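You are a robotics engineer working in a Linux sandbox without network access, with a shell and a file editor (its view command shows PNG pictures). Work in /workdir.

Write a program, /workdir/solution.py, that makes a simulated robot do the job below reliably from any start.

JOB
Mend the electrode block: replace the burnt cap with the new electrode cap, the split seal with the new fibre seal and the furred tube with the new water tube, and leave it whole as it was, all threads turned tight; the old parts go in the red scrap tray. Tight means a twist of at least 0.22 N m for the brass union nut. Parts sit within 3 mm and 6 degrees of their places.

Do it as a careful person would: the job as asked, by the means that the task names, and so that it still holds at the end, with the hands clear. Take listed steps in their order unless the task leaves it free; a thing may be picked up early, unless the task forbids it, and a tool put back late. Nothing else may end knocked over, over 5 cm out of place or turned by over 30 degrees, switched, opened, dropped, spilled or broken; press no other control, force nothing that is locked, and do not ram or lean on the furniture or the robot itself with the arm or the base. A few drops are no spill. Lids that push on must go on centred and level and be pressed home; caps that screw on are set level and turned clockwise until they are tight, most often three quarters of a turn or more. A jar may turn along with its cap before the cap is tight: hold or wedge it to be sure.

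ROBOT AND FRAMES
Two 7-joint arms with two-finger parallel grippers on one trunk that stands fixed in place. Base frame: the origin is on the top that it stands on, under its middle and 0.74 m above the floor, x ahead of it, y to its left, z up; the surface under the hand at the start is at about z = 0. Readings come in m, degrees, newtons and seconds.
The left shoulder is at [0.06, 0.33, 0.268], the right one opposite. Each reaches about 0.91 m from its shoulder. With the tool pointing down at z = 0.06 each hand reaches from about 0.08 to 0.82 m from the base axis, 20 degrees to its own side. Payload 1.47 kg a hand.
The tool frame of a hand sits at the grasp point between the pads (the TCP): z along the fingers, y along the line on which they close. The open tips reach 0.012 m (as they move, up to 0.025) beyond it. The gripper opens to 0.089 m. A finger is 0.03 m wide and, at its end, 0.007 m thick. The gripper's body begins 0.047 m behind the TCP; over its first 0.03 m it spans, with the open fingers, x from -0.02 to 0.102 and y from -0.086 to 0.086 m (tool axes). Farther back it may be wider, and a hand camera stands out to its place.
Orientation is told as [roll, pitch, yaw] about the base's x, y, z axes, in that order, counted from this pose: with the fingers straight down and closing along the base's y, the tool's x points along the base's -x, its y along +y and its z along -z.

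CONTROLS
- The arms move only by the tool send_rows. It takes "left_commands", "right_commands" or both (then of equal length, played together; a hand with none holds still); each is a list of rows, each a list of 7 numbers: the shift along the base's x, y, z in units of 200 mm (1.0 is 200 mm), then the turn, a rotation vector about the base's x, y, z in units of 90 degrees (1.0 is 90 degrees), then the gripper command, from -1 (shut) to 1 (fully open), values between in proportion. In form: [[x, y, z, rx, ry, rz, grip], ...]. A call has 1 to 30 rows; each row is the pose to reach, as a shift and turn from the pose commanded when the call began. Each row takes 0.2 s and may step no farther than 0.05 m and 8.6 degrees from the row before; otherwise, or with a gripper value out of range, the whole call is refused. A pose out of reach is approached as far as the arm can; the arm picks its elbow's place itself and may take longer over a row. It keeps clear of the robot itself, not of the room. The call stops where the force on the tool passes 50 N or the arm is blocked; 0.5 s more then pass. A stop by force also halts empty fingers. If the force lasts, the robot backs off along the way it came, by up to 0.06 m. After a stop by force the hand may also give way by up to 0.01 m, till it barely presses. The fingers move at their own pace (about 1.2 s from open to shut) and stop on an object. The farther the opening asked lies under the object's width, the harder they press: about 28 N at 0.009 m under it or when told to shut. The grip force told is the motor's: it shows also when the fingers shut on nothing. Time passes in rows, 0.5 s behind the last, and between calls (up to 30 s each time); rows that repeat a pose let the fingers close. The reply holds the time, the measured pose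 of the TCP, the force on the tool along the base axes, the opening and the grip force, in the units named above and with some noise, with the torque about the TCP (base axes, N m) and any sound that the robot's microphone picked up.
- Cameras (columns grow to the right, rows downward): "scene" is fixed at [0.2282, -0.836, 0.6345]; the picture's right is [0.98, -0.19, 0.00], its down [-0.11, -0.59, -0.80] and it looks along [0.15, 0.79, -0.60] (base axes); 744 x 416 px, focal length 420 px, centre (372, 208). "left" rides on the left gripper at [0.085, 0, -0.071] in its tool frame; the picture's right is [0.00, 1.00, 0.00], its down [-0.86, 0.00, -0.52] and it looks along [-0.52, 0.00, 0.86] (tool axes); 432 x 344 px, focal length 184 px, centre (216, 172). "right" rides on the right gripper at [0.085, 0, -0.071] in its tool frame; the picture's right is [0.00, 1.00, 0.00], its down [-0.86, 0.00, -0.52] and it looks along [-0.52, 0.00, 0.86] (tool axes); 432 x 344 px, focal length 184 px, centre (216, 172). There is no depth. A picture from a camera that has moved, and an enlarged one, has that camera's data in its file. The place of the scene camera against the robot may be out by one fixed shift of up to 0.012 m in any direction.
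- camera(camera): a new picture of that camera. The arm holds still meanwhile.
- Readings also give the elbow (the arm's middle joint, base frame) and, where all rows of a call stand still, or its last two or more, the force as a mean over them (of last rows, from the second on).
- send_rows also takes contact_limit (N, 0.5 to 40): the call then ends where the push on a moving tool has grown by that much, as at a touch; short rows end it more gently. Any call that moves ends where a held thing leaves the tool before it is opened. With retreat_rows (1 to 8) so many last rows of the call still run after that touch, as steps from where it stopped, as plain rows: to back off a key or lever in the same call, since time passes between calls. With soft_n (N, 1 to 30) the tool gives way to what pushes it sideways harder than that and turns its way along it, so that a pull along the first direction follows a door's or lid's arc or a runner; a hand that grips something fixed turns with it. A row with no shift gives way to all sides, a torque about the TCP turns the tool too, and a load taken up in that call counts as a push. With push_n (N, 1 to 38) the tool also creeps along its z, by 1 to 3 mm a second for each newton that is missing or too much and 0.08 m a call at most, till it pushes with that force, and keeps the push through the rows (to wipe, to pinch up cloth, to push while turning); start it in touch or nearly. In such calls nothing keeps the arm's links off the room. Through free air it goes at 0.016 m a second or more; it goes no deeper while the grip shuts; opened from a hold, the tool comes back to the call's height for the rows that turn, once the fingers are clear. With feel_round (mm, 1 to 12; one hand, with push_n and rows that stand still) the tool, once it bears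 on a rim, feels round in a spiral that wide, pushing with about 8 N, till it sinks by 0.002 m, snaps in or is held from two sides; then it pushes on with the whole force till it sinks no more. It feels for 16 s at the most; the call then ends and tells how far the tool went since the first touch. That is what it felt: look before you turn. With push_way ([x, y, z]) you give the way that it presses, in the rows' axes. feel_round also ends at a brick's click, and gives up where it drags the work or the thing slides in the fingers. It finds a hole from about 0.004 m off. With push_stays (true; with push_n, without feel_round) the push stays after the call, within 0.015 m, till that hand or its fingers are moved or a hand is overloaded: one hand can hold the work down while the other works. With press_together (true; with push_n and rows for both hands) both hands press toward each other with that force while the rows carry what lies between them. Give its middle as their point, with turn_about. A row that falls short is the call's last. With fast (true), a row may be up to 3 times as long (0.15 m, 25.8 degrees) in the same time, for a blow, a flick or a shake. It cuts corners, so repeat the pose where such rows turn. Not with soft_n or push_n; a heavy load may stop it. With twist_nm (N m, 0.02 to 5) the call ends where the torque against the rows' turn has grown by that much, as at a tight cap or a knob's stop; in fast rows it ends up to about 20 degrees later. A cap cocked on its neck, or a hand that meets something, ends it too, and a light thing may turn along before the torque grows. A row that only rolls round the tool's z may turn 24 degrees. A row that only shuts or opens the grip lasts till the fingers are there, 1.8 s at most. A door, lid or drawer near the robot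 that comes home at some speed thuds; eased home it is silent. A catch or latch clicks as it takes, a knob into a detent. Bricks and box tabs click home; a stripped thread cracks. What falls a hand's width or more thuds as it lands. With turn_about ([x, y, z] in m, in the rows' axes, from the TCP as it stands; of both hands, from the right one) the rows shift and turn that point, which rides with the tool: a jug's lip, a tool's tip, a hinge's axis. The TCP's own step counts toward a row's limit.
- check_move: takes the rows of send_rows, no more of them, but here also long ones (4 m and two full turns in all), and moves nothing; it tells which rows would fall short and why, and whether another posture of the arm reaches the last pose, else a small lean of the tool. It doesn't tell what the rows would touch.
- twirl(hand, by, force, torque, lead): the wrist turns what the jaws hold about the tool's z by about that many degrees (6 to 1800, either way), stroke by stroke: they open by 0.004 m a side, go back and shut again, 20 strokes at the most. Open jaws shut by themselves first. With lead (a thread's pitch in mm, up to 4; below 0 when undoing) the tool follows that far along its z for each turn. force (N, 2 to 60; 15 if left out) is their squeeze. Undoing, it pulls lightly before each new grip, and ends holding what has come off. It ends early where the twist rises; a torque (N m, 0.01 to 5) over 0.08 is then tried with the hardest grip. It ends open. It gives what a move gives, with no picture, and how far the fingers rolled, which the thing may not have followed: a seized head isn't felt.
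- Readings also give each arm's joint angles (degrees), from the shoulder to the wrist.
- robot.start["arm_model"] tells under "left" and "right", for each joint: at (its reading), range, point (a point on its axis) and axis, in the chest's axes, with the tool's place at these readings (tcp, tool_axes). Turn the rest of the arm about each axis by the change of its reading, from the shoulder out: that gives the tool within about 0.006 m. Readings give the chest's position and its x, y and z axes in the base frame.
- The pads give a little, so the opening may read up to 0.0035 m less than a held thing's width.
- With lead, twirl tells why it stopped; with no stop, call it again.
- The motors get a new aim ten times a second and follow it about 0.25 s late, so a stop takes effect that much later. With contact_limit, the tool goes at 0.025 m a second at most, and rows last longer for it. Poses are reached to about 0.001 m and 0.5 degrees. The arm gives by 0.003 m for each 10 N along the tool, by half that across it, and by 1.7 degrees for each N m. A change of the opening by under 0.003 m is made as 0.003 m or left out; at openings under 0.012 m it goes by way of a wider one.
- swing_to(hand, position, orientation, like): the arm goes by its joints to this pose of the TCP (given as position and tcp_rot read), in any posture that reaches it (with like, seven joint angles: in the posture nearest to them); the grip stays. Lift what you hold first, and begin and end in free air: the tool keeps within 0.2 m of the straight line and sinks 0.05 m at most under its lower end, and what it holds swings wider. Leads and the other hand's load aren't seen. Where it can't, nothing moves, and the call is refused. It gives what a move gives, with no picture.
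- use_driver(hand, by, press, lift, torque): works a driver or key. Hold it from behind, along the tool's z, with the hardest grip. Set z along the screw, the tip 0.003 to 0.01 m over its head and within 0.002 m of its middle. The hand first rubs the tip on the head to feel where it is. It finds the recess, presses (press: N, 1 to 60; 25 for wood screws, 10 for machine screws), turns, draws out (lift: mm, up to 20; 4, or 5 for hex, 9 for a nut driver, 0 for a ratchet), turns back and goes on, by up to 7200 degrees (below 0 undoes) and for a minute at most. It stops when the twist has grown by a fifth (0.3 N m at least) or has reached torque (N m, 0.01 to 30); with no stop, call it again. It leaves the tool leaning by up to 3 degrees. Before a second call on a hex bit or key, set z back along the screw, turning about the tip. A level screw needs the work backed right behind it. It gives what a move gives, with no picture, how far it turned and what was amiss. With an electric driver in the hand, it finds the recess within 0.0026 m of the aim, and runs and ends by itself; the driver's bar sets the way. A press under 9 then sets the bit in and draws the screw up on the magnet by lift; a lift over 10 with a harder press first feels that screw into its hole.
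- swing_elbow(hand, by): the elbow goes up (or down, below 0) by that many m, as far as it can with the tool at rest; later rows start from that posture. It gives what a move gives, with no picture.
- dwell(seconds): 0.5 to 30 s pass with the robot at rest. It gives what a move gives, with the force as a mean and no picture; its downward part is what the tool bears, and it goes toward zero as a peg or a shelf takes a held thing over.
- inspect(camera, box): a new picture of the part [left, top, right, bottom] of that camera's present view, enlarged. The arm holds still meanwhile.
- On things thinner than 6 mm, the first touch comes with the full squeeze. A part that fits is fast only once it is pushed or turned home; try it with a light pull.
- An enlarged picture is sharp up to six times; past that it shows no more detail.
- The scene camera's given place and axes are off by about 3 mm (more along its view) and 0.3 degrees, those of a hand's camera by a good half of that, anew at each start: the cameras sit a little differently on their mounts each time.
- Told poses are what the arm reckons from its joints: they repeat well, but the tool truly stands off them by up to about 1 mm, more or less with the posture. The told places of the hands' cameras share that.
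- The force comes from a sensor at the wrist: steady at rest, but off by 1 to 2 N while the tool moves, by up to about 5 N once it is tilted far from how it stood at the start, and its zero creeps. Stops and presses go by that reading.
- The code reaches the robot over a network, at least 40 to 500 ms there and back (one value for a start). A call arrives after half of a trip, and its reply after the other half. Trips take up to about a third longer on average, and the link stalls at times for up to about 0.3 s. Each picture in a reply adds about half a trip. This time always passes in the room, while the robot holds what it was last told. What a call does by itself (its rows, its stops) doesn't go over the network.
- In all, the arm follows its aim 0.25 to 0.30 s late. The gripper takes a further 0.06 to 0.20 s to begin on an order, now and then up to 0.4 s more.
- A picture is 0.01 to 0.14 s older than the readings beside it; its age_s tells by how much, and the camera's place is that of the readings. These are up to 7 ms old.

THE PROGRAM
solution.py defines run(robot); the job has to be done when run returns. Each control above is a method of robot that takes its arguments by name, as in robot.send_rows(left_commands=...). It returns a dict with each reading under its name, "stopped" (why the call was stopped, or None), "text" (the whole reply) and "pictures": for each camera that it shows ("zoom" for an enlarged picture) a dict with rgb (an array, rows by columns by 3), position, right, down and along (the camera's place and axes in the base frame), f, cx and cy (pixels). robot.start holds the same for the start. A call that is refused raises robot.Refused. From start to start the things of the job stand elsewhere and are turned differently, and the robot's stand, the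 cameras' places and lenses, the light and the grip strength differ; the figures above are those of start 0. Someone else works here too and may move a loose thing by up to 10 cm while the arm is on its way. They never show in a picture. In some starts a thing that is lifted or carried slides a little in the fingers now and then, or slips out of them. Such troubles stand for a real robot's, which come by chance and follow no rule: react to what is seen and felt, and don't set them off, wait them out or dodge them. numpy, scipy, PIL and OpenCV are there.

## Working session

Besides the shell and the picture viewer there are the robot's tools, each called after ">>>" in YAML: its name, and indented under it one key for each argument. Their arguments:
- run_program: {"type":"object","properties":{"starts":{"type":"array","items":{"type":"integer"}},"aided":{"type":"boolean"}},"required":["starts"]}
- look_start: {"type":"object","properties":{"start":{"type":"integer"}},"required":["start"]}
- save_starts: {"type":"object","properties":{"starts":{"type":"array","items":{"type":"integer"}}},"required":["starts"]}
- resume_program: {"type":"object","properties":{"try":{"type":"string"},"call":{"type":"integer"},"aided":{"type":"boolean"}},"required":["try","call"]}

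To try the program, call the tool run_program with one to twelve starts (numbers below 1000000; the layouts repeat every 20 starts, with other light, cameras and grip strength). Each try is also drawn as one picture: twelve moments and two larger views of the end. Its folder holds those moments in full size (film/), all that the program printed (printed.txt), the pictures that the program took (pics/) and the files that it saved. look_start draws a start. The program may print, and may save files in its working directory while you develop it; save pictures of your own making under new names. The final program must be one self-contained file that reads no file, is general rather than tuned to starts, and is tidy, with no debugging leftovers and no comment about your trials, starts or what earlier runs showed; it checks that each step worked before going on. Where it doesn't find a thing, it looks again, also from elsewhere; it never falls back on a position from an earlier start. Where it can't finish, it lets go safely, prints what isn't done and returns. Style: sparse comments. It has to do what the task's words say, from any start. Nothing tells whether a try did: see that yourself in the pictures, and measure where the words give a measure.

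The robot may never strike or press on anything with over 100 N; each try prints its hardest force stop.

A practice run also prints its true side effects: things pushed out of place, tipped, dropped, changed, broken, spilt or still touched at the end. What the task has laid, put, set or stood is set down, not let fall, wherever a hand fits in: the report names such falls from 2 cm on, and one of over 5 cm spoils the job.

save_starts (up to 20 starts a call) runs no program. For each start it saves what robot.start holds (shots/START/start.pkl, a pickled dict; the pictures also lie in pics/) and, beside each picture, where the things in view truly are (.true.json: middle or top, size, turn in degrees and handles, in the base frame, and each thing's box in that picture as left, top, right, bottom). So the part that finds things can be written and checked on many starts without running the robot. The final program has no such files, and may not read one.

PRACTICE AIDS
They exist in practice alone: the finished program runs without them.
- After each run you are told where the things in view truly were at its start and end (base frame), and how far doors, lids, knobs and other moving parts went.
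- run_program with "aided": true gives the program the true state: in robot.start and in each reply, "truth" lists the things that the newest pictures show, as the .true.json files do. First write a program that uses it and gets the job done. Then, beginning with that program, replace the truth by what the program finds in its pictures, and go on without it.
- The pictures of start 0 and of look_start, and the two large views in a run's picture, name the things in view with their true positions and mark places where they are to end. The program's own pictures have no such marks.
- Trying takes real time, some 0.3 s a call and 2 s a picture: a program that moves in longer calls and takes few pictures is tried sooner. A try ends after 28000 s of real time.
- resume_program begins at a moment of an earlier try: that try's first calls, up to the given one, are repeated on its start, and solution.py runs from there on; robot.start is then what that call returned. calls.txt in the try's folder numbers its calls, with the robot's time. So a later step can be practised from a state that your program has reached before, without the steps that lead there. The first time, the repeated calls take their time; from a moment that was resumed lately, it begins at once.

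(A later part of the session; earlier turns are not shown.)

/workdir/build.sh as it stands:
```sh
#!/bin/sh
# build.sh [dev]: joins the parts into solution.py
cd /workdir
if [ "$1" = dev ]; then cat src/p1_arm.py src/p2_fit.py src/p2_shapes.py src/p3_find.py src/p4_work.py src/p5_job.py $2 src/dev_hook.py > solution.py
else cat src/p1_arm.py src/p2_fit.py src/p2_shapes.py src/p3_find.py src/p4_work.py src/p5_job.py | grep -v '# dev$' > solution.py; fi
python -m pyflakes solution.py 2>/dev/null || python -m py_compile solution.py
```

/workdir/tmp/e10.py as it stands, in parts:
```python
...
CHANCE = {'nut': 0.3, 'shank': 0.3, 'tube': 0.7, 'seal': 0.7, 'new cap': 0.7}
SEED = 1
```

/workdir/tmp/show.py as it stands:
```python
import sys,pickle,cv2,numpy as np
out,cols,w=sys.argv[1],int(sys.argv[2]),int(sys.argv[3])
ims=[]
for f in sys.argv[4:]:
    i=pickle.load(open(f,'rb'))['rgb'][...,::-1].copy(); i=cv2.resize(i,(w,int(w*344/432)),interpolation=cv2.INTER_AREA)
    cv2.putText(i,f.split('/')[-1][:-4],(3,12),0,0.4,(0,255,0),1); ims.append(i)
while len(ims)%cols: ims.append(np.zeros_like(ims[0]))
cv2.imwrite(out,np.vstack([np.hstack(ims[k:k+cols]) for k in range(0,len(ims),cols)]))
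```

>>> resume_program:
  try: "044_start4"
  call: 479
  aided: true

```text
start 4: the program ran to its end; ended at 1086 s after 29 calls; force stops 0; side effects: none; picture: runs/049_start4/film.png
truly, at the start (base frame, m): electrode shank middle [0.35, 0.055, 0.081], turned -90.0 degrees; fibre seal middle [0.275, 0.318, 0.028], turned -83.0 degrees; electrode shank middle [0.35, -0.015, 0.081], turned -90.0 degrees; water tube middle [0.404, 0.273, 0.032], turned -83.0 degrees; electrode shank middle [0.35, -0.085, 0.081], turned -90.0 degrees; electrode shank middle [0.35, -0.155, 0.081], turned -90.0 degrees; brass union nut middle [0.35, 0.055, 0.065], turned -90.0 degrees; electrode cap middle [0.235, -0.054, 0.011], turned -165.0 degrees; brass union nut middle [0.35, -0.015, 0.065], turned -90.0 degrees; electrode cap middle [0.35, -0.015, 0.117], turned -90.0 degrees; brass union nut middle [0.35, -0.085, 0.065], turned -90.0 degrees; electrode cap middle [0.35, -0.085, 0.117], turned -90.0 degrees; brass union nut middle [0.35, -0.155, 0.065], turned -90.0 degrees; electrode cap middle [0.35, -0.155, 0.117], turned -90.0 degrees; burnt cap middle [0.35, 0.055, 0.117], turned -90.0 degrees; scrap tray top [0.225, -0.273, 0.004], turned -68.0 degrees
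truly, at the end (base frame, m): electrode shank middle [0.35, 0.055, 0.081], turned -90.0 degrees; electrode shank middle [0.35, -0.015, 0.081], turned -98.0 degrees; water tube middle [0.404, 0.273, 0.032], turned -83.0 degrees; fibre seal middle [0.349, -0.086, 0.064], turned -90.0 degrees; electrode shank middle [0.471, 0.221, 0.04], turned -86.0 degrees; electrode shank middle [0.35, -0.155, 0.081], turned -90.0 degrees; brass union nut middle [0.35, 0.055, 0.065], turned -90.0 degrees; electrode cap middle [0.35, 0.055, 0.117], turned 64.0 degrees; brass union nut middle [0.35, -0.015, 0.065], turned 175.0 degrees; electrode cap middle [0.35, -0.015, 0.117], turned -98.0 degrees; brass union nut middle [0.222, -0.084, 0.011], turned 106.0 degrees; electrode cap middle [0.471, 0.221, 0.075], turned -86.0 degrees; brass union nut middle [0.35, -0.155, 0.065], turned -90.0 degrees; electrode cap middle [0.35, -0.155, 0.117], turned -90.0 degrees; burnt cap middle [0.253, -0.3, 0.014], turned 54.0 degrees; split seal middle [0.227, -0.233, 0.006], turned -98.0 degrees
[1065s c19 p4] NOTE lowered furred tube True [-0.32 -0.64 20.46]
[1077s c24 p6] NOTE lowered furred tube True [0.2  0.25 5.22]
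```

```bash
cd /workdir
cp -r src keep/src_v8; sed -i 's/^SEED = 1/SEED = 2/' tmp/e10.py && ./build.sh dev tmp/e10.py
```

```text
(no output)
```

>>> run_program:
  starts: [10,11,13,14,16,18]
  aided: true

```text
start 10: the program ran to its end; ended at 1077 s after 564 calls; force stops 0; side effects: none; picture: runs/050_start10/film.png
truly, at the start (base frame, m): electrode shank middle [0.4, 0.155, 0.081], turned -90.0 degrees; fibre seal middle [0.303, 0.455, 0.028], turned -111.0 degrees; electrode shank middle [0.4, 0.085, 0.081], turned -90.0 degrees; water tube middle [0.396, 0.356, 0.032], turned -111.0 degrees; electrode shank middle [0.4, 0.015, 0.081], turned -90.0 degrees; electrode shank middle [0.4, -0.055, 0.081], turned -90.0 degrees; brass union nut middle [0.4, 0.155, 0.065], turned -90.0 degrees; electrode cap middle [0.261, 0.154, 0.011], turned 96.0 degrees; brass union nut middle [0.4, 0.085, 0.065], turned -90.0 degrees; electrode cap middle [0.4, 0.085, 0.117], turned -90.0 degrees; brass union nut middle [0.4, 0.015, 0.065], turned -90.0 degrees; electrode cap middle [0.4, 0.015, 0.117], turned -90.0 degrees; brass union nut middle [0.4, -0.055, 0.065], turned -90.0 degrees; electrode cap middle [0.4, -0.055, 0.117], turned -90.0 degrees; burnt cap middle [0.4, 0.155, 0.117], turned -90.0 degrees; scrap tray top [0.367, -0.228, 0.004], turned -82.0 degrees
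truly, at the end (base frame, m): electrode shank middle [0.4, 0.155, 0.081], turned -90.0 degrees; electrode shank middle [0.4, 0.084, 0.081], turned -99.0 degrees; water tube middle [0.186, 0.158, 0.004], turned 146.0 degrees; fibre seal middle [0.4, 0.015, 0.064], turned -90.0 degrees; electrode shank middle [0.431, 0.279, 0.04], turned 98.0 degrees; electrode shank middle [0.4, -0.055, 0.081], turned -90.0 degrees; brass union nut middle [0.4, 0.155, 0.065], turned -90.0 degrees; electrode cap middle [0.4, 0.155, 0.118], turned 111.0 degrees; brass union nut middle [0.4, 0.085, 0.065], turned 132.0 degrees; electrode cap middle [0.4, 0.084, 0.117], turned -99.0 degrees; brass union nut middle [0.282, 0.012, 0.011], turned 107.0 degrees; electrode cap middle [0.431, 0.279, 0.075], turned 98.0 degrees; brass union nut middle [0.4, -0.055, 0.065], turned -90.0 degrees; electrode cap middle [0.4, -0.055, 0.117], turned -90.0 degrees; burnt cap middle [0.377, -0.19, 0.015], turned -121.0 degrees; split seal middle [0.385, -0.245, 0.006], turned 175.0 degrees
p91] NOTE take tube [264. 176.   3.] [0.56 0.83 0.01] [-124.   45.    0.]
[869s c460 p91] NOTE rake tube [264.4  176.03   6.88] [-1.  0.  0.] [-1.  0.  0.] [247.4 176.1   7.4] [1.7 1.  3.3]
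[875s c464 p91] NOTE rake tube [264.4  176.03   6.88] [-1.  0.  0.] [-1.  0.  0.] [241.1 175.7   7.4] [1.5 1.6 3. ]
[882s c468 p91] NOTE rake tube [264.4  176.03   6.88] [-1.  0.  0.] [-1.  0.  0.] [228.3 175.7   6.4] [0.6 0.5 0.4]
Trying again: the tube lay too close to a wall.
[897s c477 p94] NOTE take tube [251. 172.   1.] [0.56 0.83 0.05] [-124.   45.    0.]
[915s c483 p94] NOTE rake tube [250.72 172.21   6.71] [-1.  0.  0.] [-1.  0.  0.] [233.2 172.    7.1] [1.6 0.9 3.3]
[922s c487 p94] NOTE rake tube [250.72 172.21   6.71] [-1.  0.  0.] [-1.  0.  0.] [228.  171.5   7.3] [2.  1.4 3.2]
[929s c491 p94] NOTE rake tube [250.72 172.21   6.71] [-1.  0.  0.] [-1.  0.  0.] [214.1 172.4   6.7] [1.1 0.1 0.5]
Trying again: the tube lay too close to a wall.
[944s c500 p97] NOTE take tube [237. 170.   1.] [0.56 0.83 0.03] [-124.   45.    0.]
[962s c506 p97] NOTE rake tube [236.61 170.     5.86] [-1.  0.  0.] [-1.  0.  0.] [218.5 169.7   7.4] [1.8 1.  3.6]
[969s c510 p97] NOTE rake tube [236.61 170.     5.86] [-1.  0.  0.] [-1.  0.  0.] [212.8 170.6   6.4] [0.5 1.1 2.1]
[976s c514 p97] NOTE rake tube [236.61 170.     5.86] [-1.  0.  0.] [-1.  0.  0.] [200.8 170.7   6.1] [0.7 0.2 0.1]
Trying again: the tube lay too close to a wall.
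[997s c524 p100] NOTE take tube [225. 167.   2.] [0.56 0.83 0.04] [56. 45.  0.]
[1009s c528 p100] NOTE rake tube [224.97 166.58   6.88] [-1.  0.  0.] [-1.  0.  0.] [207.91 166.1    7.5 ] [ 1.  -0.5  2.8]
[1015s c532 p100] NOTE rake tube [224.97 166.58   6.88] [-1.  0.  0.] [-1.  0.  0.] [200.81 166.9    7.4 ] [1.  2.2 4. ]
[1022s c536 p100] NOTE rake tube [224.97 166.58   6.88] [-1.  0.  0.] [-1.  0.  0.] [189.31 166.8    7.2 ] [1.2 1.9 3.4]
Trying again: the tube lay too close to a wall.
[1044s c547 p103] NOTE take tube [207. 162.   2.] [0.55 0.83 0.04] [56. 45. -0.]
[1056s c551 p103] NOTE rake tube [207.48 162.04   6.9 ] [-1.  0.  0.] [-1.  0.  0.] [189.23 161.71   7.81] [1.1 0.6 1.4]
[1062s c555 p103] NOTE rake tube [207.48 162.04   6.9 ] [-1.  0.  0.] [-1.  0.  0.] [183.73 161.41   7.71] [1.8 1.3 2.7]
[1069s c559 p103] NOTE rake tube [207.48 162.04   6.9 ] [-1.  0.  0.] [-1.  0.  0.] [170.73 162.41   7.11] [0.8 2.2 3.6]
Stopped: the tube lay too close to a wall.
Not done: the furred tube is not replaced.
Not done: socket 3 is not closed and tight.

start 11: the program ran to its end; ended at 684 s after 345 calls; force stops 0; side effects: none; picture: runs/050_start11/film.png
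truly, at the start (base frame, m): electrode shank middle [0.35, 0.055, 0.081], turned -90.0 degrees; fibre seal middle [0.303, 0.298, 0.028], turned -94.0 degrees; electrode shank middle [0.35, -0.015, 0.081], turned -90.0 degrees; water tube middle [0.42, 0.229, 0.032], turned -94.0 degrees; electrode shank middle [0.35, -0.085, 0.081], turned -90.0 degrees; electrode shank middle [0.35, -0.155, 0.081], turned -90.0 degrees; brass union nut middle [0.35, 0.055, 0.065], turned -90.0 degrees; electrode cap middle [0.116, -0.01, 0.011], turned 61.0 degrees; brass union nut middle [0.35, -0.015, 0.065], turned -90.0 degrees; electrode cap middle [0.35, -0.015, 0.117], turned -90.0 degrees; brass union nut middle [0.35, -0.085, 0.065], turned -90.0 degrees; electrode cap middle [0.35, -0.085, 0.117], turned -90.0 degrees; brass union nut middle [0.35, -0.155, 0.065], turned -90.0 degrees; electrode cap middle [0.35, -0.155, 0.117], turned -90.0 degrees; burnt cap middle [0.35, 0.055, 0.117], turned -90.0 degrees; scrap tray top [0.217, -0.249, 0.004], turned -66.0 degrees
truly, at the end (base frame, m): electrode shank middle [0.35, 0.055, 0.081], turned -90.0 degrees; water tube middle [0.35, -0.015, 0.056], turned -90.0 degrees; fibre seal middle [0.366, 0.129, 0.008], turned -115.0 degrees; electrode shank middle [0.476, 0.165, 0.04], turned -95.0 degrees; water tube middle [0.42, 0.229, 0.032], turned -94.0 degrees; electrode shank middle [0.35, -0.085, 0.081], turned -90.0 degrees; electrode shank middle [0.35, -0.155, 0.081], turned -90.0 degrees; brass union nut middle [0.35, 0.055, 0.065], turned -90.0 degrees; electrode cap middle [0.35, 0.055, 0.118], turned 39.0 degrees; brass union nut middle [0.222, -0.013, 0.011], turned 104.0 degrees; electrode cap middle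 [0.476, 0.165, 0.075], turned -95.0 degrees; brass union nut middle [0.35, -0.085, 0.065], turned -90.0 degrees; electrode cap middle [0.35, -0.085, 0.117], turned -90.0 degrees; brass union nut middle [0.35, -0.155, 0.065], turned -90.0 degrees; electrode cap middle [0.35, -0.155, 0.117], turned -90.0 degrees; burnt cap middle [0.217, -0.21, 0.015], turned 147.0 degrees
[66s c33 p10] SLIP burnt cap [ 319.75 -137.22  178.63] 0.0 22.7
Trying again: own drop of the burnt cap.
[362s c185 p43] SLIP seal [370.85  92.64 152.94] 0.0 21.3
Trying again: own drop of the seal.
Trying again: the seal was not between the fingers.
Trying again: the seal was not between the fingers.
[430s c218 p53] NOTE rake seal [377.27 126.77  15.43] [-0.09 -1.    0.  ] [-1.   -0.09  0.  ] [368.6 117.9  15.8] [2.  1.8 2.6]
[438s c222 p53] NOTE rake seal [377.27 126.77  15.43] [-0.09 -1.    0.  ] [-1.   -0.09  0.  ] [364.3 117.4  14.9] [4.2 3.7 4.2]
[445s c226 p53] NOTE rake seal [377.27 126.77  15.43] [-0.09 -1.    0.  ] [-1.   -0.09  0.  ] [353.3 117.1  14.2] [5.4 5.9 2.7]
Trying again: the seal lay too close to a wall.
[473s c237 p56] NOTE rake seal [367.58 128.    15.15] [-0.09 -1.    0.  ] [-1.   -0.09  0.  ] [358.1 118.7  13.6] [1.4 1.4 2.4]
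[480s c241 p56] NOTE rake seal [367.58 128.    15.15] [-0.09 -1.    0.  ] [-1.   -0.09  0.  ] [352.7 118.7  12.6] [ 2.   2.5 -0.3]
[487s c245 p56] NOTE rake seal [367.58 128.    15.15] [-0.09 -1.    0.  ] [-1.   -0.09  0.  ] [343.7 118.1  12.1] [5.9 6.  4. ]
Trying again: the seal lay too close to a wall.
Trying again: the seal was not found.
Stopped: the seal was not found.
Not done: the split seal is not replaced.
Not done: the furred tube is not replaced.
Not done: socket 2 is not closed and tight.

start 13: the program ran to its end; ended at 3674 s after 1733 calls; force stops 0; side effects: block split was dropped, not set down; picture: runs/050_start13/film.png
truly, at the start (base frame, m): electrode shank middle [0.4, 0.005, 0.081], turned -90.0 degrees; fibre seal middle [0.279, 0.287, 0.028], turned -90.0 degrees; electrode shank middle [0.4, -0.065, 0.081], turned -90.0 degrees; water tube middle [0.401, 0.228, 0.032], turned -90.0 degrees; electrode shank middle [0.4, -0.135, 0.081], turned -90.0 degrees; electrode shank middle [0.4, -0.205, 0.081], turned -90.0 degrees; brass union nut middle [0.4, 0.005, 0.065], turned -90.0 degrees; electrode cap middle [0.537, 0.002, 0.011], turned 177.0 degrees; brass union nut middle [0.4, -0.065, 0.065], turned -90.0 degrees; electrode cap middle [0.4, -0.065, 0.117], turned -90.0 degrees; brass union nut middle [0.4, -0.135, 0.065], turned -90.0 degrees; electrode cap middle [0.4, -0.135, 0.117], turned -90.0 degrees; brass union nut middle [0.4, -0.205, 0.065], turned -90.0 degrees; electrode cap middle [0.4, -0.205, 0.117], turned -90.0 degrees; burnt cap middle [0.4, 0.005, 0.117], turned -90.0 degrees; scrap tray top [0.299, -0.401, 0.004], turned -119.0 degrees
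truly, at the end (base frame, m): electrode shank middle [0.4, 0.005, 0.081], turned -90.0 degrees; electrode shank middle [0.4, -0.065, 0.081], turned -57.0 degrees; water tube middle [0.401, 0.228, 0.032], turned -90.0 degrees; fibre seal middle [0.399, -0.134, 0.064], turned -90.0 degrees; electrode shank middle [0.284, -0.019, 0.013], turned 151.0 degrees; electrode shank middle [0.4, -0.205, 0.081], turned -90.0 degrees; brass union nut middle [0.4, 0.005, 0.065], turned -90.0 degrees; electrode cap middle [0.4, 0.005, 0.118], turned -35.0 degrees; brass union nut middle [0.4, -0.065, 0.065], turned 143.0 degrees; electrode cap middle [0.4, -0.065, 0.117], turned -57.0 degrees; brass union nut middle [0.282, -0.132, 0.011], turned 109.0 degrees; electrode cap middle [0.267, -0.05, 0.01], turned 151.0 degrees; brass union nut middle [0.4, -0.205, 0.065], turned -90.0 degrees; electrode cap middle [0.4, -0.205, 0.117], turned -90.0 degrees; burnt cap middle [0.329, -0.379, 0.015], turned -150.0 degrees; split seal middle [0.695, -0.159, 0.015], turned -167.0 degrees
[136s c69 p21] SLIP new cap [433.77   0.91 151.42] 0.0 22.4
Trying again: own drop of the new cap.
[332s c162 p38] SLIP split seal [ 413.72 -107.74  158.53] 0.0 20.8
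Trying again: own drop of the split seal.
Trying again: the split seal was not found.
Trying again: the split seal was not found.
Trying again: the split seal was not found.
Trying again: the split seal was not found.
Trying again: the split seal was not found.
[2178s c1046 p346] SLIP shank [460.15 168.4   88.68] 0.0 20.4
Trying again: own drop of the shank.
[2222s c1064 p354] NOTE take shank [508. 169.  22.] [ 0.9   0.07 -0.44] [5. 0. 0.]
[2260s c1079 p357] NOTE take shank [232.  59.  11.] [ 0.83  0.55 -0.1 ] [33. 45.  0.]
[2273s c1084 p357] NOTE short [229.5 -16.  204.5] [227.98 -19.44  81.26] [ 67.   17.7  12.8 103.3 -24.4 102.1 -23.8]
[2276s c1087 p357] NOTE short [228.5 -19.9 245.1] [213.51 -30.49  81.26] [ 77.7  18.9   1.7  95.8 -23.  110.5 -26.8]
Trying again: the left arm refused a move (it found no way there; nothing moved).
[2278s c1089 p357] NOTE short [228.5 -19.9 245.1] [214.11  64.3   81.26] [ 77.7  18.9   1.7  95.8 -23.  110.5 -26.8]
[2548s c1233 p366] SLIP shank [444.02 -31.79 151.63] 0.0 20.8
Trying again: own drop of the shank.
[2611s c1260 p377] NOTE take shank [ 489. -129.   12.] [ 0.72 -0.69 -0.08] [128.   0.   0.]
[2644s c1274 p379] NOTE short [253.3 -77.8 177.9] [252.92 -77.64  70.92] [ 53.3  22.9  27.8  99.7 -30.8  92.1 151.9]
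Trying again: the shank was not found.
[2818s c1353 p404] NOTE short [253.4 -77.9 177.9] [252.64 -77.71  71.06] [ 62.8  21.   16.3 100.4 -27.3  89.8 149.2]
Trying again: the shank was not found.
[3005s c1436 p431] NOTE short [253.3 -77.7 178.2] [252.47 -77.68  71.17] [ 62.9  20.9  16.2 100.5 -27.3  89.8 149.1]
Trying again: the shank was not found.
[3164s c1508 p456] NOTE short [253.2 -77.5 178.4] [252.77 -77.69  71.04] [ 62.7  20.8  16.3 100.6 -27.2  89.6 148.9]
Trying again: the shank was not found.
[3364s c1596 p485] NOTE short [252.9 -78.  178.2] [252.64 -77.69  70.9 ] [ 62.4  21.   16.8 100.4 -27.4  89.8 149.5]
Trying again: the shank was not found.
[3530s c1669 p508] NOTE short [252.8 -77.5 178. ] [252.51 -77.8   70.96] [ 62.6  20.9  16.7 100.8 -27.7  89.7 149.7]
Stopped: the shank was not found.
Not done: the furred tube is not replaced.
Not done: the split seal is not set down in the scrap tray.
Not done: socket 3 is not closed and tight.

start 14: the program ran to its end; ended at 1732 s after 968 calls; force stops 0; side effects: block burnt was dropped, not set down; picture: runs/050_start14/film.png
truly, at the start (base frame, m): electrode shank middle [0.4, 0.155, 0.081], turned -90.0 degrees; fibre seal middle [0.201, 0.335, 0.028], turned -64.0 degrees; electrode shank middle [0.4, 0.085, 0.081], turned -90.0 degrees; water tube middle [0.336, 0.336, 0.032], turned -64.0 degrees; electrode shank middle [0.4, 0.015, 0.081], turned -90.0 degrees; electrode shank middle [0.4, -0.055, 0.081], turned -90.0 degrees; brass union nut middle [0.4, 0.155, 0.065], turned -90.0 degrees; electrode cap middle [0.225, 0.098, 0.011], turned -35.0 degrees; brass union nut middle [0.4, 0.085, 0.065], turned -90.0 degrees; electrode cap middle [0.4, 0.085, 0.117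], turned -90.0 degrees; brass union nut middle [0.4, 0.015, 0.065], turned -90.0 degrees; electrode cap middle [0.4, 0.015, 0.117], turned -90.0 degrees; brass union nut middle [0.4, -0.055, 0.065], turned -90.0 degrees; electrode cap middle [0.4, -0.055, 0.117], turned -90.0 degrees; burnt cap middle [0.4, 0.155, 0.117], turned -90.0 degrees; scrap tray top [0.256, -0.24, 0.004], turned -95.0 degrees
truly, at the end (base frame, m): electrode shank middle [0.4, 0.155, 0.081], turned -90.0 degrees; water tube middle [0.4, 0.085, 0.056], turned -88.0 degrees; fibre seal middle [0.327, 0.279, 0.02], turned -111.0 degrees; electrode shank middle [0.416, 0.309, 0.04], turned -75.0 degrees; water tube middle [0.337, 0.336, 0.032], turned -64.0 degrees; electrode shank middle [0.4, 0.015, 0.081], turned -90.0 degrees; electrode shank middle [0.4, -0.055, 0.081], turned -90.0 degrees; brass union nut middle [0.4, 0.155, 0.065], turned -90.0 degrees; electrode cap middle [0.4, 0.155, 0.117], turned -3.0 degrees; brass union nut middle [0.27, 0.094, 0.011], turned -88.0 degrees; electrode cap middle [0.416, 0.309, 0.075], turned -75.0 degrees; brass union nut middle [0.4, 0.015, 0.065], turned -90.0 degrees; electrode cap middle [0.4, 0.015, 0.117], turned -90.0 degrees; brass union nut middle [0.4, -0.055, 0.065], turned -90.0 degrees; electrode cap middle [0.4, -0.055, 0.117], turned -90.0 degrees; burnt cap middle [0.397, -0.019, 0.057], turned 118.0 degrees
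[64s c34 p10] SLIP burnt cap [395.49 -24.2  169.39] 0.0 22.0
Trying again: own drop of the burnt cap.
Trying again: the burnt cap was not found.
[406s c213 p70] NOTE take burnt cap [ 414. -102.   19.] [-0.99  0.02  0.11] [-17.   0.   0.]
[424s c218 p70] NOTE rake burnt cap [ 413.96 -102.33   28.69] [-0. -1.  0.] [-0. -1.  0.] [ 414.1 -120.5   12.7] [ 0.5 -0.5 -0.6]
[431s c222 p70] NOTE rake burnt cap [ 413.96 -102.33   28.69] [-0. -1.  0.] [-0. -1.  0.] [ 414.8 -125.9   12.4] [0.5 0.9 2. ]
[438s c226 p70] NOTE rake burnt cap [ 413.96 -102.33   28.69] [-0. -1.  0.] [-0. -1.  0.] [ 414.5 -137.7   10.3] [ 0.1 -0.7 -0.6]
Trying again: the burnt cap lay too close to a wall.
Trying again: the burnt cap was not found.
Trying again: the burnt cap was not found.
Trying again: the burnt cap was not found.
[1447s c785 p277] SLIP new cap [282.97 104.17 152.17] 0.0 22.7
Trying again: own drop of the new cap.
[1552s c838 p287] SLIP nut [339.95  78.74 152.4 ] 0.0 22.5
Trying again: own drop of the nut.
[1656s c902 p300] SLIP seal [200.07 336.06  38.72] 0.0252 0.1
Trying again: the seal slipped.
[1666s c911 p302] SLIP seal [199.15 335.28  39.48] 0.0252 0.0
Trying again: the seal slipped.
[1678s c922 p304] SLIP seal [198.55 333.6   36.38] 0.0252 0.0
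Trying again: the seal slipped.
[1688s c931 p306] SLIP seal [196.24 332.03  38.02] 0.0252 0.1
Trying again: the seal slipped.
[1698s c940 p308] SLIP seal [196.23 332.98  37.04] 0.0252 0.0
Trying again: the seal slipped.
[1708s c949 p310] SLIP seal [195.18 331.95  38.09] 0.0252 0.1
Trying again: the seal slipped.
[1725s c963 p312] SLIP seal [342.14 258.81 155.59] 0.0 23.4
Stopped: own drop of the seal.
Not done: the split seal is not replaced.
Not done: the furred tube is not replaced.
Not done: the burnt cap is not set down in the scrap tray.
Not done: socket 2 is not closed and tight.

start 16: the program ran to its end; ended at 1035 s after 549 calls; force stops 0; side effects: none; picture: runs/050_start16/film.png
truly, at the start (base frame, m): electrode shank middle [0.4, -0.095, 0.081], turned -90.0 degrees; fibre seal middle [0.218, 0.211, 0.028], turned -110.0 degrees; electrode shank middle [0.4, -0.165, 0.081], turned -90.0 degrees; water tube middle [0.313, 0.113, 0.032], turned -110.0 degrees; electrode shank middle [0.4, -0.235, 0.081], turned -90.0 degrees; electrode shank middle [0.4, -0.305, 0.081], turned -90.0 degrees; brass union nut middle [0.4, -0.095, 0.065], turned -90.0 degrees; electrode cap middle [0.49, -0.064, 0.011], turned 92.0 degrees; brass union nut middle [0.4, -0.165, 0.065], turned -90.0 degrees; electrode cap middle [0.4, -0.165, 0.117], turned -90.0 degrees; brass union nut middle [0.4, -0.235, 0.065], turned -90.0 degrees; electrode cap middle [0.4, -0.235, 0.117], turned -90.0 degrees; brass union nut middle [0.4, -0.305, 0.065], turned -90.0 degrees; electrode cap middle [0.4, -0.305, 0.117], turned -90.0 degrees; burnt cap middle [0.4, -0.095, 0.117], turned -90.0 degrees; scrap tray top [0.226, -0.43, 0.004], turned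 -124.0 degrees
truly, at the end (base frame, m): electrode shank middle [0.4, -0.095, 0.081], turned -90.0 degrees; electrode shank middle [0.4, -0.165, 0.081], turned -100.0 degrees; water tube middle [0.4, -0.235, 0.056], turned -87.0 degrees; electrode shank middle [0.4, -0.235, 0.081], turned -92.0 degrees; electrode shank middle [0.4, -0.305, 0.081], turned -90.0 degrees; brass union nut middle [0.4, -0.095, 0.065], turned -90.0 degrees; electrode cap middle [0.4, -0.095, 0.117], turned 160.0 degrees; brass union nut middle [0.4, -0.165, 0.065], turned 86.0 degrees; electrode cap middle [0.4, -0.165, 0.117], turned -100.0 degrees; brass union nut middle [0.4, -0.235, 0.065], turned 151.0 degrees; electrode cap middle [0.4, -0.235, 0.117], turned -92.0 degrees; brass union nut middle [0.4, -0.305, 0.065], turned -90.0 degrees; electrode cap middle [0.4, -0.305, 0.117], turned -90.0 degrees; burnt cap middle [0.26, -0.41, 0.015], turned 117.0 degrees; split seal middle [0.221, -0.469, 0.006], turned -131.0 degrees; furred tube middle [0.232, -0.441, 0.008], turned -141.0 degrees
[123s c68 p21] SLIP new cap [400.32 -95.56 152.2 ] 0.0 23.0
Trying again: own drop of the new cap.
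[156s c86 p30] NOTE take new cap [ 559. -113.    9.] [-0.66  0.74 -0.12] [123.   0.   0.]
[188s c101 p33] NOTE take new cap [260. -61.   9.] [ 0.72  0.68 -0.12] [43. 45. -0.]
[364s c190 p47] SLIP nut [ 397.98 -166.02  152.7 ] 0.0 19.0
Trying again: own drop of the nut.
[470s c227 p49] NOTE lowered nut True [ 0.48 -0.29  6.4 ]
[608s c309 p64] SLIP nut [ 283.91 -167.6   152.32] 0.0 22.3
Trying again: own drop of the nut.
[826s c433 p76] SLIP furred tube [ 390.69 -291.76  152.03] 0.0 22.4
Trying again: own drop of the furred tube.
The block is mended.

start 18: the program ran to its end; ended at 924 s after 508 calls; force stops 0; side effects: none; picture: runs/050_start18/film.png
truly, at the start (base frame, m): electrode shank middle [0.4, 0.055, 0.081], turned -90.0 degrees; fibre seal middle [0.318, 0.276, 0.028], turned -74.0 degrees; electrode shank middle [0.4, -0.015, 0.081], turned -90.0 degrees; water tube middle [0.452, 0.253, 0.032], turned -74.0 degrees; electrode shank middle [0.4, -0.085, 0.081], turned -90.0 degrees; electrode shank middle [0.4, -0.155, 0.081], turned -90.0 degrees; brass union nut middle [0.4, 0.055, 0.065], turned -90.0 degrees; electrode cap middle [0.29, 0.096, 0.011], turned 98.0 degrees; brass union nut middle [0.4, -0.015, 0.065], turned -90.0 degrees; electrode cap middle [0.4, -0.015, 0.117], turned -90.0 degrees; brass union nut middle [0.4, -0.085, 0.065], turned -90.0 degrees; electrode cap middle [0.4, -0.085, 0.117], turned -90.0 degrees; brass union nut middle [0.4, -0.155, 0.065], turned -90.0 degrees; electrode cap middle [0.4, -0.155, 0.117], turned -90.0 degrees; burnt cap middle [0.4, 0.055, 0.117], turned -90.0 degrees; scrap tray top [0.221, -0.124, 0.004], turned -105.0 degrees
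truly, at the end (base frame, m): electrode shank middle [0.4, 0.055, 0.081], turned -90.0 degrees; electrode shank middle [0.4, -0.015, 0.081], turned -98.0 degrees; fibre seal middle [0.4, -0.085, 0.064], turned -92.0 degrees; electrode shank middle [0.4, -0.085, 0.081], turned -14.0 degrees; electrode shank middle [0.4, -0.155, 0.081], turned -90.0 degrees; brass union nut middle [0.4, 0.055, 0.065], turned -90.0 degrees; electrode cap middle [0.4, 0.055, 0.117], turned 96.0 degrees; brass union nut middle [0.4, -0.015, 0.065], turned 128.0 degrees; electrode cap middle [0.4, -0.015, 0.117], turned -98.0 degrees; brass union nut middle [0.4, -0.085, 0.065], turned 143.0 degrees; electrode cap middle [0.4, -0.085, 0.117], turned -14.0 degrees; brass union nut middle [0.4, -0.155, 0.065], turned -90.0 degrees; electrode cap middle [0.4, -0.155, 0.117], turned -90.0 degrees; burnt cap middle [0.244, -0.095, 0.015], turned -139.0 degrees; split seal middle [0.23, -0.147, 0.006], turned -93.0 degrees; furred tube middle [0.201, -0.103, 0.03], turned -69.0 degrees
[62s c32 p10] SLIP burnt cap [308.01 -23.64 176.84] 0.0 21.9
Trying again: own drop of the burnt cap.
[152s c84 p25] SLIP new cap [288.4   94.87 151.45] 0.0 21.3
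Trying again: own drop of the new cap.
[340s c190 p43] SLIP seal [376.96 180.83 154.18] 0.0 20.5
Trying again: own drop of the seal.
[578s c319 p59] SLIP shank [526.65 213.43  95.08] 0.0 20.6
Trying again: own drop of the shank.
[617s c338 p67] NOTE take shank [555. 162.  18.] [ 0.45 -0.84 -0.3 ] [116.   0.   0.]
[648s c354 p70] NOTE take shank [257. 147.  12.] [-0.46 -0.88 -0.09] [-118.   45.    0.]
[814s c448 p83] SLIP nut [310.   -13.85 152.04] 0.0 21.6
Trying again: own drop of the nut.
The block is mended.
```

```bash
cd /workdir && grep -v hyp runs/050_start14/log.txt | grep "c89[0-9] \|c9[0-6][0-9] " | cut -c1-170 | head -30; sed -n '/^89[3-9] \|^90[0-9] \|^95[0-9] /p' runs/050_start14/moves.txt | cut -c1-260; ls runs/050_start14 | grep "^29[89]\|^3[01]" | tr '\n' ' '; python tmp/show.py tmp/a.png 3 480 runs/050_start14/299_*.pkl runs/050_start14/30[0-3]_*.pkl runs/050_start14/312_*.pkl
```

```text
[1642s c894 p299] recognise seal [199.02 334.85  31.29] (array([199.87, 335.  ,  27.81]), array([-0.03,  0.01,  1.  ]), np.float64(0.7920007433964186))
[1649s c897 p300] locate [200.42 336.05  27.63] off [ 0.55  1.05 -0.18] q 0.67
[1649s c897 p300]    colour seal 1.0
[1653s c900 p300] grip seal 0.0276 5.2 [0. 0. 1.] [-154.19  -17.26    0.  ]
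[1654s c901 p300] send_rows ['stopped in row 3 (left hand): the held thing left the tool; the commanded pose is now the measured one']
[1656s c902 p300] SLIP seal [200.07 336.06  38.72] 0.0252 0.1
[1659s c906 p302] locate [199.94 335.39  27.49] off [-0.48 -0.67 -0.14] q 0.68
[1659s c906 p302]    colour seal 1.0
[1663s c909 p302] grip seal 0.0273 5.3 [0. 0. 1.] [-153.75  -17.14    0.  ]
[1664s c910 p302] send_rows ['stopped in row 3 (left hand): the held thing left the tool; the commanded pose is now the measured one']
[1666s c911 p302] SLIP seal [199.15 335.28  39.48] 0.0252 0.0
[1668s c915 p304] locate [199.14 334.23  27.38] off [-0.8  -1.16 -0.11] q 0.67
[1668s c915 p304]    colour seal 1.0
[1674s c920 p304] grip seal 0.0273 4.9 [0. 0. 1.] [-154.03  -17.24    0.  ]
[1676s c921 p304] send_rows ['stopped in row 3 (left hand): the held thing left the tool; the commanded pose is now the measured one']
[1678s c922 p304] SLIP seal [198.55 333.6   36.38] 0.0252 0.0
[1680s c926 p306] locate [197.75 333.22  27.32] off [-1.38 -1.01 -0.06] q 0.68
[1680s c926 p306]    colour seal 1.0
[1684s c929 p306] grip seal 0.028 6.9 [0. 0. 1.] [-154.52  -17.41    0.  ]
[1686s c930 p306] send_rows ['stopped in row 4 (left hand): the held thing left the tool; the commanded pose is now the measured one']
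[1688s c931 p306] SLIP seal [196.24 332.03  38.02] 0.0252 0.1
[1690s c935 p308] locate [196.75 333.24  27.26] off [-1.    0.03 -0.06] q 0.7
[1690s c935 p308]    colour seal 1.0
[1695s c938 p308] grip seal 0.0273 4.5 [0. 0. 1.] [-154.96  -17.7     0.  ]
[1696s c939 p308] send_rows ['stopped in row 3 (left hand): the held thing left the tool; the commanded pose is now the measured one']
[1698s c940 p308] SLIP seal [196.23 332.98  37.04] 0.0252 0.0
[1700s c944 p310] locate [196.07 332.29  27.2 ] off [-0.68 -0.96 -0.06] q 0.72
[1700s c944 p310]    colour seal 1.0
[1704s c947 p310] grip seal 0.0283 7.7 [0. 0. 1.] [-154.97  -17.91    0.  ]
[1706s c948 p310] send_rows ['stopped in row 4 (left hand): the held thing left the tool; the commanded pose is now the measured one']
893 1641.6 l send<roll<both_sides<examine (8, ([-0.,  0.,  0.])) {} -> [260.5 337.3 178.2] [ -0.2  -0.2 -87.9] F [ 0.3 -0.3  1.1] w 0.0598 0.2 j [-47 -72  37 165  35  85  54] 
895 1645.4 l straighten<travel<hover<confirm swing_elbow {'by': 0.2} -> [260.3 336.8 178.3] [ -0.2  -0.3 -88.3] F [ 0.4 -0.3  1. ] w 0.0598 0.1 j [-12 -60   9 168   9  72  81] 
896 1648.6 l send<follow<follow<travel (13, ([-37.73,   9.18, -70.32])) {} -> [222.6 345.8 107.9] [   0.1  -17.2 -154. ] F [ 0.3 -0.6  0.8] w 0.0458 0.0 j [  0 -42 -14 171  -4  67  20] 
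898 1649.9 l send<follow<follow<move (2, ([-15.45,  -6.49, -35.38])) {} -> [207.7 339.8  72.7] [   0.1  -17.1 -154. ] F [ 0.4 -0.7  0.9] w 0.0458 0.0 j [  1 -41 -15 176  -5  60  20] 
899 1651.5 l send<follow<follow<move (5, ([ -0.55,  -0.49, -22.  ])) {'contact_limit': 6} -> [206.8 339.3  51. ] [  -0.2  -17.3 -154.4] F [ 0.1 -0.4  1. ] w 0.0458 0.0 j [  2 -35 -16 178  -5  53  20] 
900 1653.2 l send<jaws<grip<grip (1, ([0., 0., 0.])) {} -> [207.3 339.5  52.2] [  -0.2  -17.3 -154.4] F [ 0.  -0.2  4.4] w 0.0276 5.2 j [  2 -35 -16 178  -5  53  20] 
901 1654.1 l send<follow<follow<move (4, ([ 0.,  0., 20.])) {} -> [207.  339.3  63.3] [  -0.2  -17.2 -154.3] F [ 0.2 -0.3  0.7] w 0.0252 0.0 j [  1 -38 -15 177  -5  57  20] stopped in row 3 (left hand): the held thing left the tool; the commanded pose is now t
902 1656.2 r catch<attempt<persist<transfer dwell {'seconds': 1.5} -> [ 221.  -674.3  330.1] [   0.1    0.  -124.7] F [-0.5 -0.6 -0.4] w 0.0423 0.0 j [ -62  -19   -3  120   -1   80 -119] 
904 1657.6 l send<jaws<catch<attempt (1, ([0., 0., 0.])) {} -> [206.9 339.1  63.3] [  -0.3  -17.3 -154.4] F [ 0.4 -0.4  0.9] w 0.042 0.1 j [  2 -38 -15 177  -5  57  20] 
905 1658.7 l send<follow<follow<move (2, ([15.99,  8.03, 44.56])) {} -> [222.7 347.2 107.8] [   0.   -16.9 -153.6] F [ 0.4 -0.2  0.8] w 0.0458 0.1 j [  1 -42 -14 171  -5  67  20] 
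907 1660.0 l send<follow<follow<move (2, ([-16.1 ,  -8.53, -35.3 ])) {} -> [206.6 338.8  72.8] [  -0.1  -17.  -153.7] F [ 0.2 -0.7  0.9] w 0.0458 0.0 j [  1 -41 -14 177  -5  60  21] 
908 1661.6 l send<follow<follow<move (5, ([ -0.  ,  -0.13, -22.23])) {'contact_limit': 6} -> [206.5 339.1  50.5] [   0.3  -17.4 -153.8] F [0.4 0.  1. ] w 0.0458 0.1 j [  1 -35 -15 178  -5  53  19] 
909 1662.8 l send<jaws<grip<grip (1, ([0., 0., 0.])) {} -> [207.1 339.6  52.2] [   0.2  -17.4 -153.8] F [0.1 0.  5.2] w 0.0273 5.3 j [  1 -35 -15 178  -5  53  19] 
951 1709.0 l send<jaws<catch<attempt (1, ([0., 0., 0.])) {} -> [202.9 335.6  62.8] [   0.   -17.9 -155. ] F [ 0.4 -0.5  0.6] w 0.042 0.0 j [  0 -38 -12 178  -3  57  19] 
952 1710.1 l send<follow<follow<move (2, ([17.12,  7.66, 44.22])) {} -> [219.8 343.6 107.3] [   0.1  -17.8 -155.5] F [ 0.5 -0.1  0.6] w 0.0458 0.1 j [  0 -42 -12 171  -3  68  18] 
954 1711.3 l send<follow<follow<move (2, ([-18.24,  -7.48, -34.69])) {} -> [201.4 336.1  72.9] [  -0.1  -18.1 -155.5] F [ 0.2 -0.2  1.1] w 0.0458 0.0 j [  0 -41 -12 177  -3  61  18] 
955 1713.0 l send<follow<follow<move (5, ([  0.16,   0.02, -22.81])) {'contact_limit': 6} -> [201.9 335.8  49.3] [  -0.1  -18.2 -155.1] F [-0.2 -0.6  0.7] w 0.0458 0.0 j [  0 -34 -12 178  -3  53  18] 
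956 1713.8 l send<follow<follow<move (1, ([-0.34,  0.32,  0.79])) {} -> [202.2 335.4  50.6] [   0.   -18.1 -155.1] F [ 0.3 -0.5  1. ] w 0.0458 0.0 j [  0 -35 -12 178  -3  53  18] 
957 1714.7 l send<follow<follow<move (1, ([-0.64,  0.72, -0.51])) {} -> [201.2 336.5  49.5] [   0.   -18.1 -155.1] F [ 0.3 -0.3  0.9] w 0.0458 0.1 j [  0 -35 -12 178  -3  53  18] 
958 1715.9 l send<jaws<grip<grip (1, ([0., 0., 0.])) {} -> [201.1 336.4  49.5] [   0.   -18.1 -155.1] F [ 0.4 -0.2  0.9] w 0.0297 10.7 j [  0 -35 -12 178  -3  53  18] 
959 1717.5 l send<follow<follow<move (5, ([ 0.,  0., 20.])) {} -> [200.9 336.9  69.6] [  -0.1  -18.1 -155. ] F [ 0.4 -0.2  0.5] w 0.0297 10.2 j [ -1 -40 -12 177  -3  60  18] 
298_both_sides.pkl 299_both_sides.pkl 300_confirm.pkl 301_catch.pkl 302_confirm.pkl 303_catch.pkl 304_confirm.pkl 305_catch.pkl 306_confirm.pkl 307_catch.pkl 308_confirm.pkl 309_catch.pkl 310_confirm.pkl 311_catch.pkl 312_confirm.pkl 313_catch.pkl 
```

View /workdir/tmp/a.png

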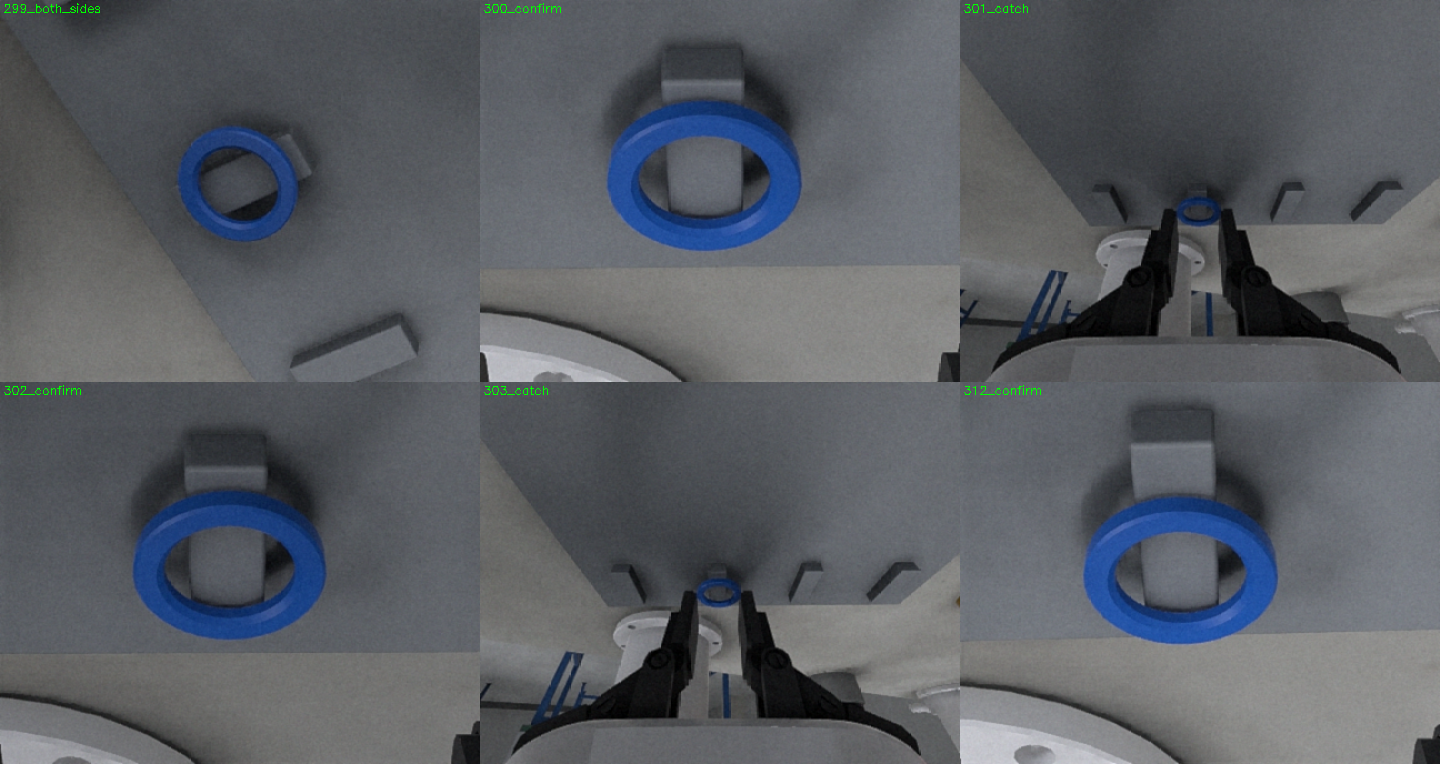

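```bash
cd /workdir && for d in runs/03[5-9]_* runs/04[0-4]_* runs/050_*; do [ -f $d/log.txt ] && grep -v hyp $d/log.txt | awk -v d=${d#runs/} '/locate/{l=$0} /grip seal/&&!a{a=1; split(l,x,/[][]/); g=$6" "$7" z="x[4]} /grip split seal/&&!b{b=1; h=$7" "$8} /insert seal/&&!c{c=1; i=$0; sub(/.*None/,"",i)} /regard seal/&&!e{e=1; r=$0; sub(/.*was/,"",r); sub(/ q .*/,"",r); gsub(/\] \[[^]]*\]/,"]",r)} END{if(g) print d, g, "| old", h, "| ins", i, "|", r}'; done | tr -s ' ' | cut -c1-170
```

```text
035_start15 0.0296 17.7 z=180.19 122.62 25.18 | old 0.0288 13.4 | ins [ 0.62 -0.57 -1.4 ] | [-0.15 0. 26.54] seen [-0.06 0.73 26.78]
035_start6 0.0297 10.7 z=259.61 499.68 25.07 | old 0.0288 9.4 | ins [ 0.31 -0.36 -1.45] | [-0.58 0. 26.23] seen [-1.04 0.46 26.98]
040_start41 0.0292 13.8 z=224.48 450.66 25.3 | old 0.0288 10.9 | ins [-0.42 0.56 -0.52] | [ 4.81 0. 24.02] seen [ 5.13 1.05 24.35]
040_start42 0.0296 13.1 z=300.36 349.97 24.85 | old 0.0287 11.3 | ins [ 0.38 -0.01 0.46] | [-0.12 -0. 24.55] seen [-0.56 0.25 23.71]
040_start43 0.0295 15.8 z=243.01 360.35 25.35 | old 0.0288 13.1 | ins [-0.19 -0.3 -0.21] | [ 0.28 0. 24.28] seen [ 0.4 0.45 23.74]
040_start44 0.0296 13.9 z=274.86 317.26 25.38 | old 0.0288 11.3 | ins [-0.48 -0.53 -0.34] | [ 0.48 0. 24.32] seen [ 0.49 -0.4 23.81]
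040_start45 0.0295 10.7 z=221.67 365.85 25.75 | old 0.0288 10.9 | ins [ 0.2 0.31 -0.2 ] | [-0.23 -0. 24.34] seen [-0.37 0.21 24.92]
040_start46 0.0296 11.1 z=258.7 499.72 24.97 | old 0.0287 9.3 | ins [ 0.09 0.29 -2.08] | [ 0.12 0. 24.43] seen [ 0.48 0.34 24.98]
042_start47 0.0295 10.2 z=232.12 302.22 24.79 | old 0.0288 10.0 | ins [ 0.06 0.85 -0.81] | [-0.5 0. 24.53] seen [-0.29 0.2 23.91]
042_start48 0.0296 13.7 z=329.51 438.21 25.54 | old 0.0288 11.2 | ins [-0.04 0.7 -0.19] | [-0.44 0. 24.66] seen [-0.5 -0.33 24.21]
042_start49 0.0296 15.7 z=321.62 336.44 25.33 | old 0.0289 13.3 | ins [ 0.18 0.93 -1.02] | [ 0.29 0. 23.87] seen [ 0.34 -0.04 23.67]
042_start50 0.0297 11.2 z=302.62 456.13 25.24 | old 0.0288 9.2 | ins [-0.09 0.75 -1.24] | [ 0.08 0. 24.86] seen [ 0.15 0.59 25.34]
042_start51 0.0296 10.9 z=303.64 297.41 26.17 | old 0.0289 9.6 | ins [-0.18 -0.42 0.96] | [-0.49 -0. 24.33] seen [-1.27 0.19 23.39]
042_start52 0.0296 13.8 z=278.83 350.31 25.15 | old 0.0288 11.1 | ins [ 0.24 -0.06 0.2 ] | [-0.48 0. 24.56] seen [-0.84 0.13 23.42]
042_start53 0.0296 11.0 z=277.92 287.3 26.06 | old 0.0289 10.1 | ins [ 0.9 -0.42 -1.07] | [ 0.28 0. 24.44] seen [ 0.3 0. 24.72]
042_start54 0.0297 16.2 z=201.38 335.69 24.9 | old 0.0284 13.3 | ins [ 0.06 -0.3 0.85] | [-0.56 -0. 24.51] seen [-1.27 0.34 23.46]
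044_start2 0.0296 12.9 z=299.75 351.52 26.68 | old 0.0288 11.0 | ins [-0.25 -0.62 0.49] | [-0.06 0. 23.78] seen [-0.77 0.73 23.25]
044_start4 0.0295 13.6 z=276.34 316.92 25.74 | old 0.0288 13.2 | ins [ 0.1 -0.17 -0.08] | [ 0.03 -0. 25.07] seen [ 0.03 -0.73 25.33]
044_start5 0.0297 18.2 z=220.2 364.19 24.4 | old 0.0288 13.7 | ins [ 1.31 -0.34 -0.53] | [ 0.76 0. 28.16] seen [11.37 0.28 27.2 ]
044_start9 0.0295 13.4 z=321.39 337.85 24.73 | old 0.0288 10.6 | ins [0.19 0.13 0.25] | [ 0.19 0. 24.37] seen [-0.28 1.13 23.12]
050_start10 0.0296 10.3 z=302.91 455.02 25.11 | old 0.0284 9.5 | ins [ 0.32 0.13 -1.17] | [-0.42 0. 24.59] seen [-0.51 -0.48 24.72]
050_start11 0.0297 13.2 z=303.46 297.24 25.54 | old 0.0289 10.8 | ins | 
050_start13 0.0295 11.3 z=278.25 287.3 24.69 | old 0.0288 9.8 | ins [ 0.46 -0.26 -0.55] | [-0.05 0. 24.91] seen [-0.06 0.59 24.28]
050_start14 0.0276 5.2 z=200.42 336.05 27.63 | old 0.0287 10.1 | ins | 
050_start16 0.0297 14.0 z=218.58 211.31 25.38 | old 0.0283 10.7 | ins [-0.21 -0.38 0.69] | [-0.12 0. 24.14] seen [-0.34 -0.04 22.94]
050_start18 0.0296 12.8 z=316.38 276.54 24.98 | old 0.0289 12.7 | ins [-0.19 0.43 -0.41] | [-5.2 0. 27.26] seen [-5.18 1.31 26.31]
```

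```bash
cd /workdir && grep -v hyp runs/050_start11/log.txt | grep "c1[89][0-9] \|c2[0-9][0-9] " | grep -v rake | cut -c1-190 | head -34; python tmp/show.py tmp/a.png 3 480 runs/050_start11/04[567]_*.pkl runs/050_start11/05[68]_*.pkl runs/050_start11/059_*.pkl
```

```text
[352s c180 p43] grip seal 0.0297 13.2 [0. 0. 1.] [177.41   0.     0.  ]
[358s c183 p43] send_rows ['heard: thud']
[362s c185 p43] SLIP seal [370.85  92.64 152.94] 0.0 21.3
[369s c191 p46] recognise seal [370.85  92.64  27.  ] (array([377.11, 124.89,   6.05]), array([-0.01,  0.46,  0.89]), np.float64(0.8971211494444371))
[375s c193 p47] locate [377.19 124.54   5.73] off [ 0.07 -0.35 -0.32] q 0.59
[375s c193 p47]    colour seal 0.82
[380s c196 p47] grip seal 0.0251 0.1 [-0.01  0.46  0.89] [-97.96   0.     0.  ]
[387s c201 p49] recognise seal [377.16 125.46  15.  ] (array([377.09, 125.01,   5.57]), array([-0.  ,  0.46,  0.89]), np.float64(0.8870977438756302))
[398s c204 p50] locate [377.3  124.2    5.41] off [ 0.22 -0.81 -0.16] q 0.58
[398s c204 p50]    colour seal 0.83
[402s c207 p50] grip seal 0.0251 0.1 [-0.    0.46  0.89] [-87.95   0.     0.  ]
[410s c212 p52] recognise seal [377.3  125.12  15.  ] (array([378.22, 125.36,   5.27]), array([-0.01,  0.45,  0.89]), np.float64(0.8524082489765573))
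[416s c214 p53] locate [377.27 125.87   5.45] off [-0.95  0.51  0.18] q 0.73
[416s c214 p53]    colour seal 1.0
[452s c231 p55] recognise seal [377.27 126.77  15.  ] (array([368.11, 127.12,   5.22]), array([-0.16,  0.41,  0.9 ]), np.float64(0.7742552285805815))
[459s c233 p56] locate [367.91 127.19   5.36] off [-0.2   0.08  0.14] q 0.73
[459s c233 p56]    colour seal 1.0
[494s c250 p58] recognise seal [367.58 128.    15.  ] (array([362.98, 118.65,  24.28]), array([ 0.  ,  0.95, -0.32]), np.float64(0.710846797770793))
[501s c252 p59] locate [364.46 119.68  24.28] off [ 1.48  1.02 -0.  ] q 0.19
[501s c252 p59]    colour seal 0.46
```

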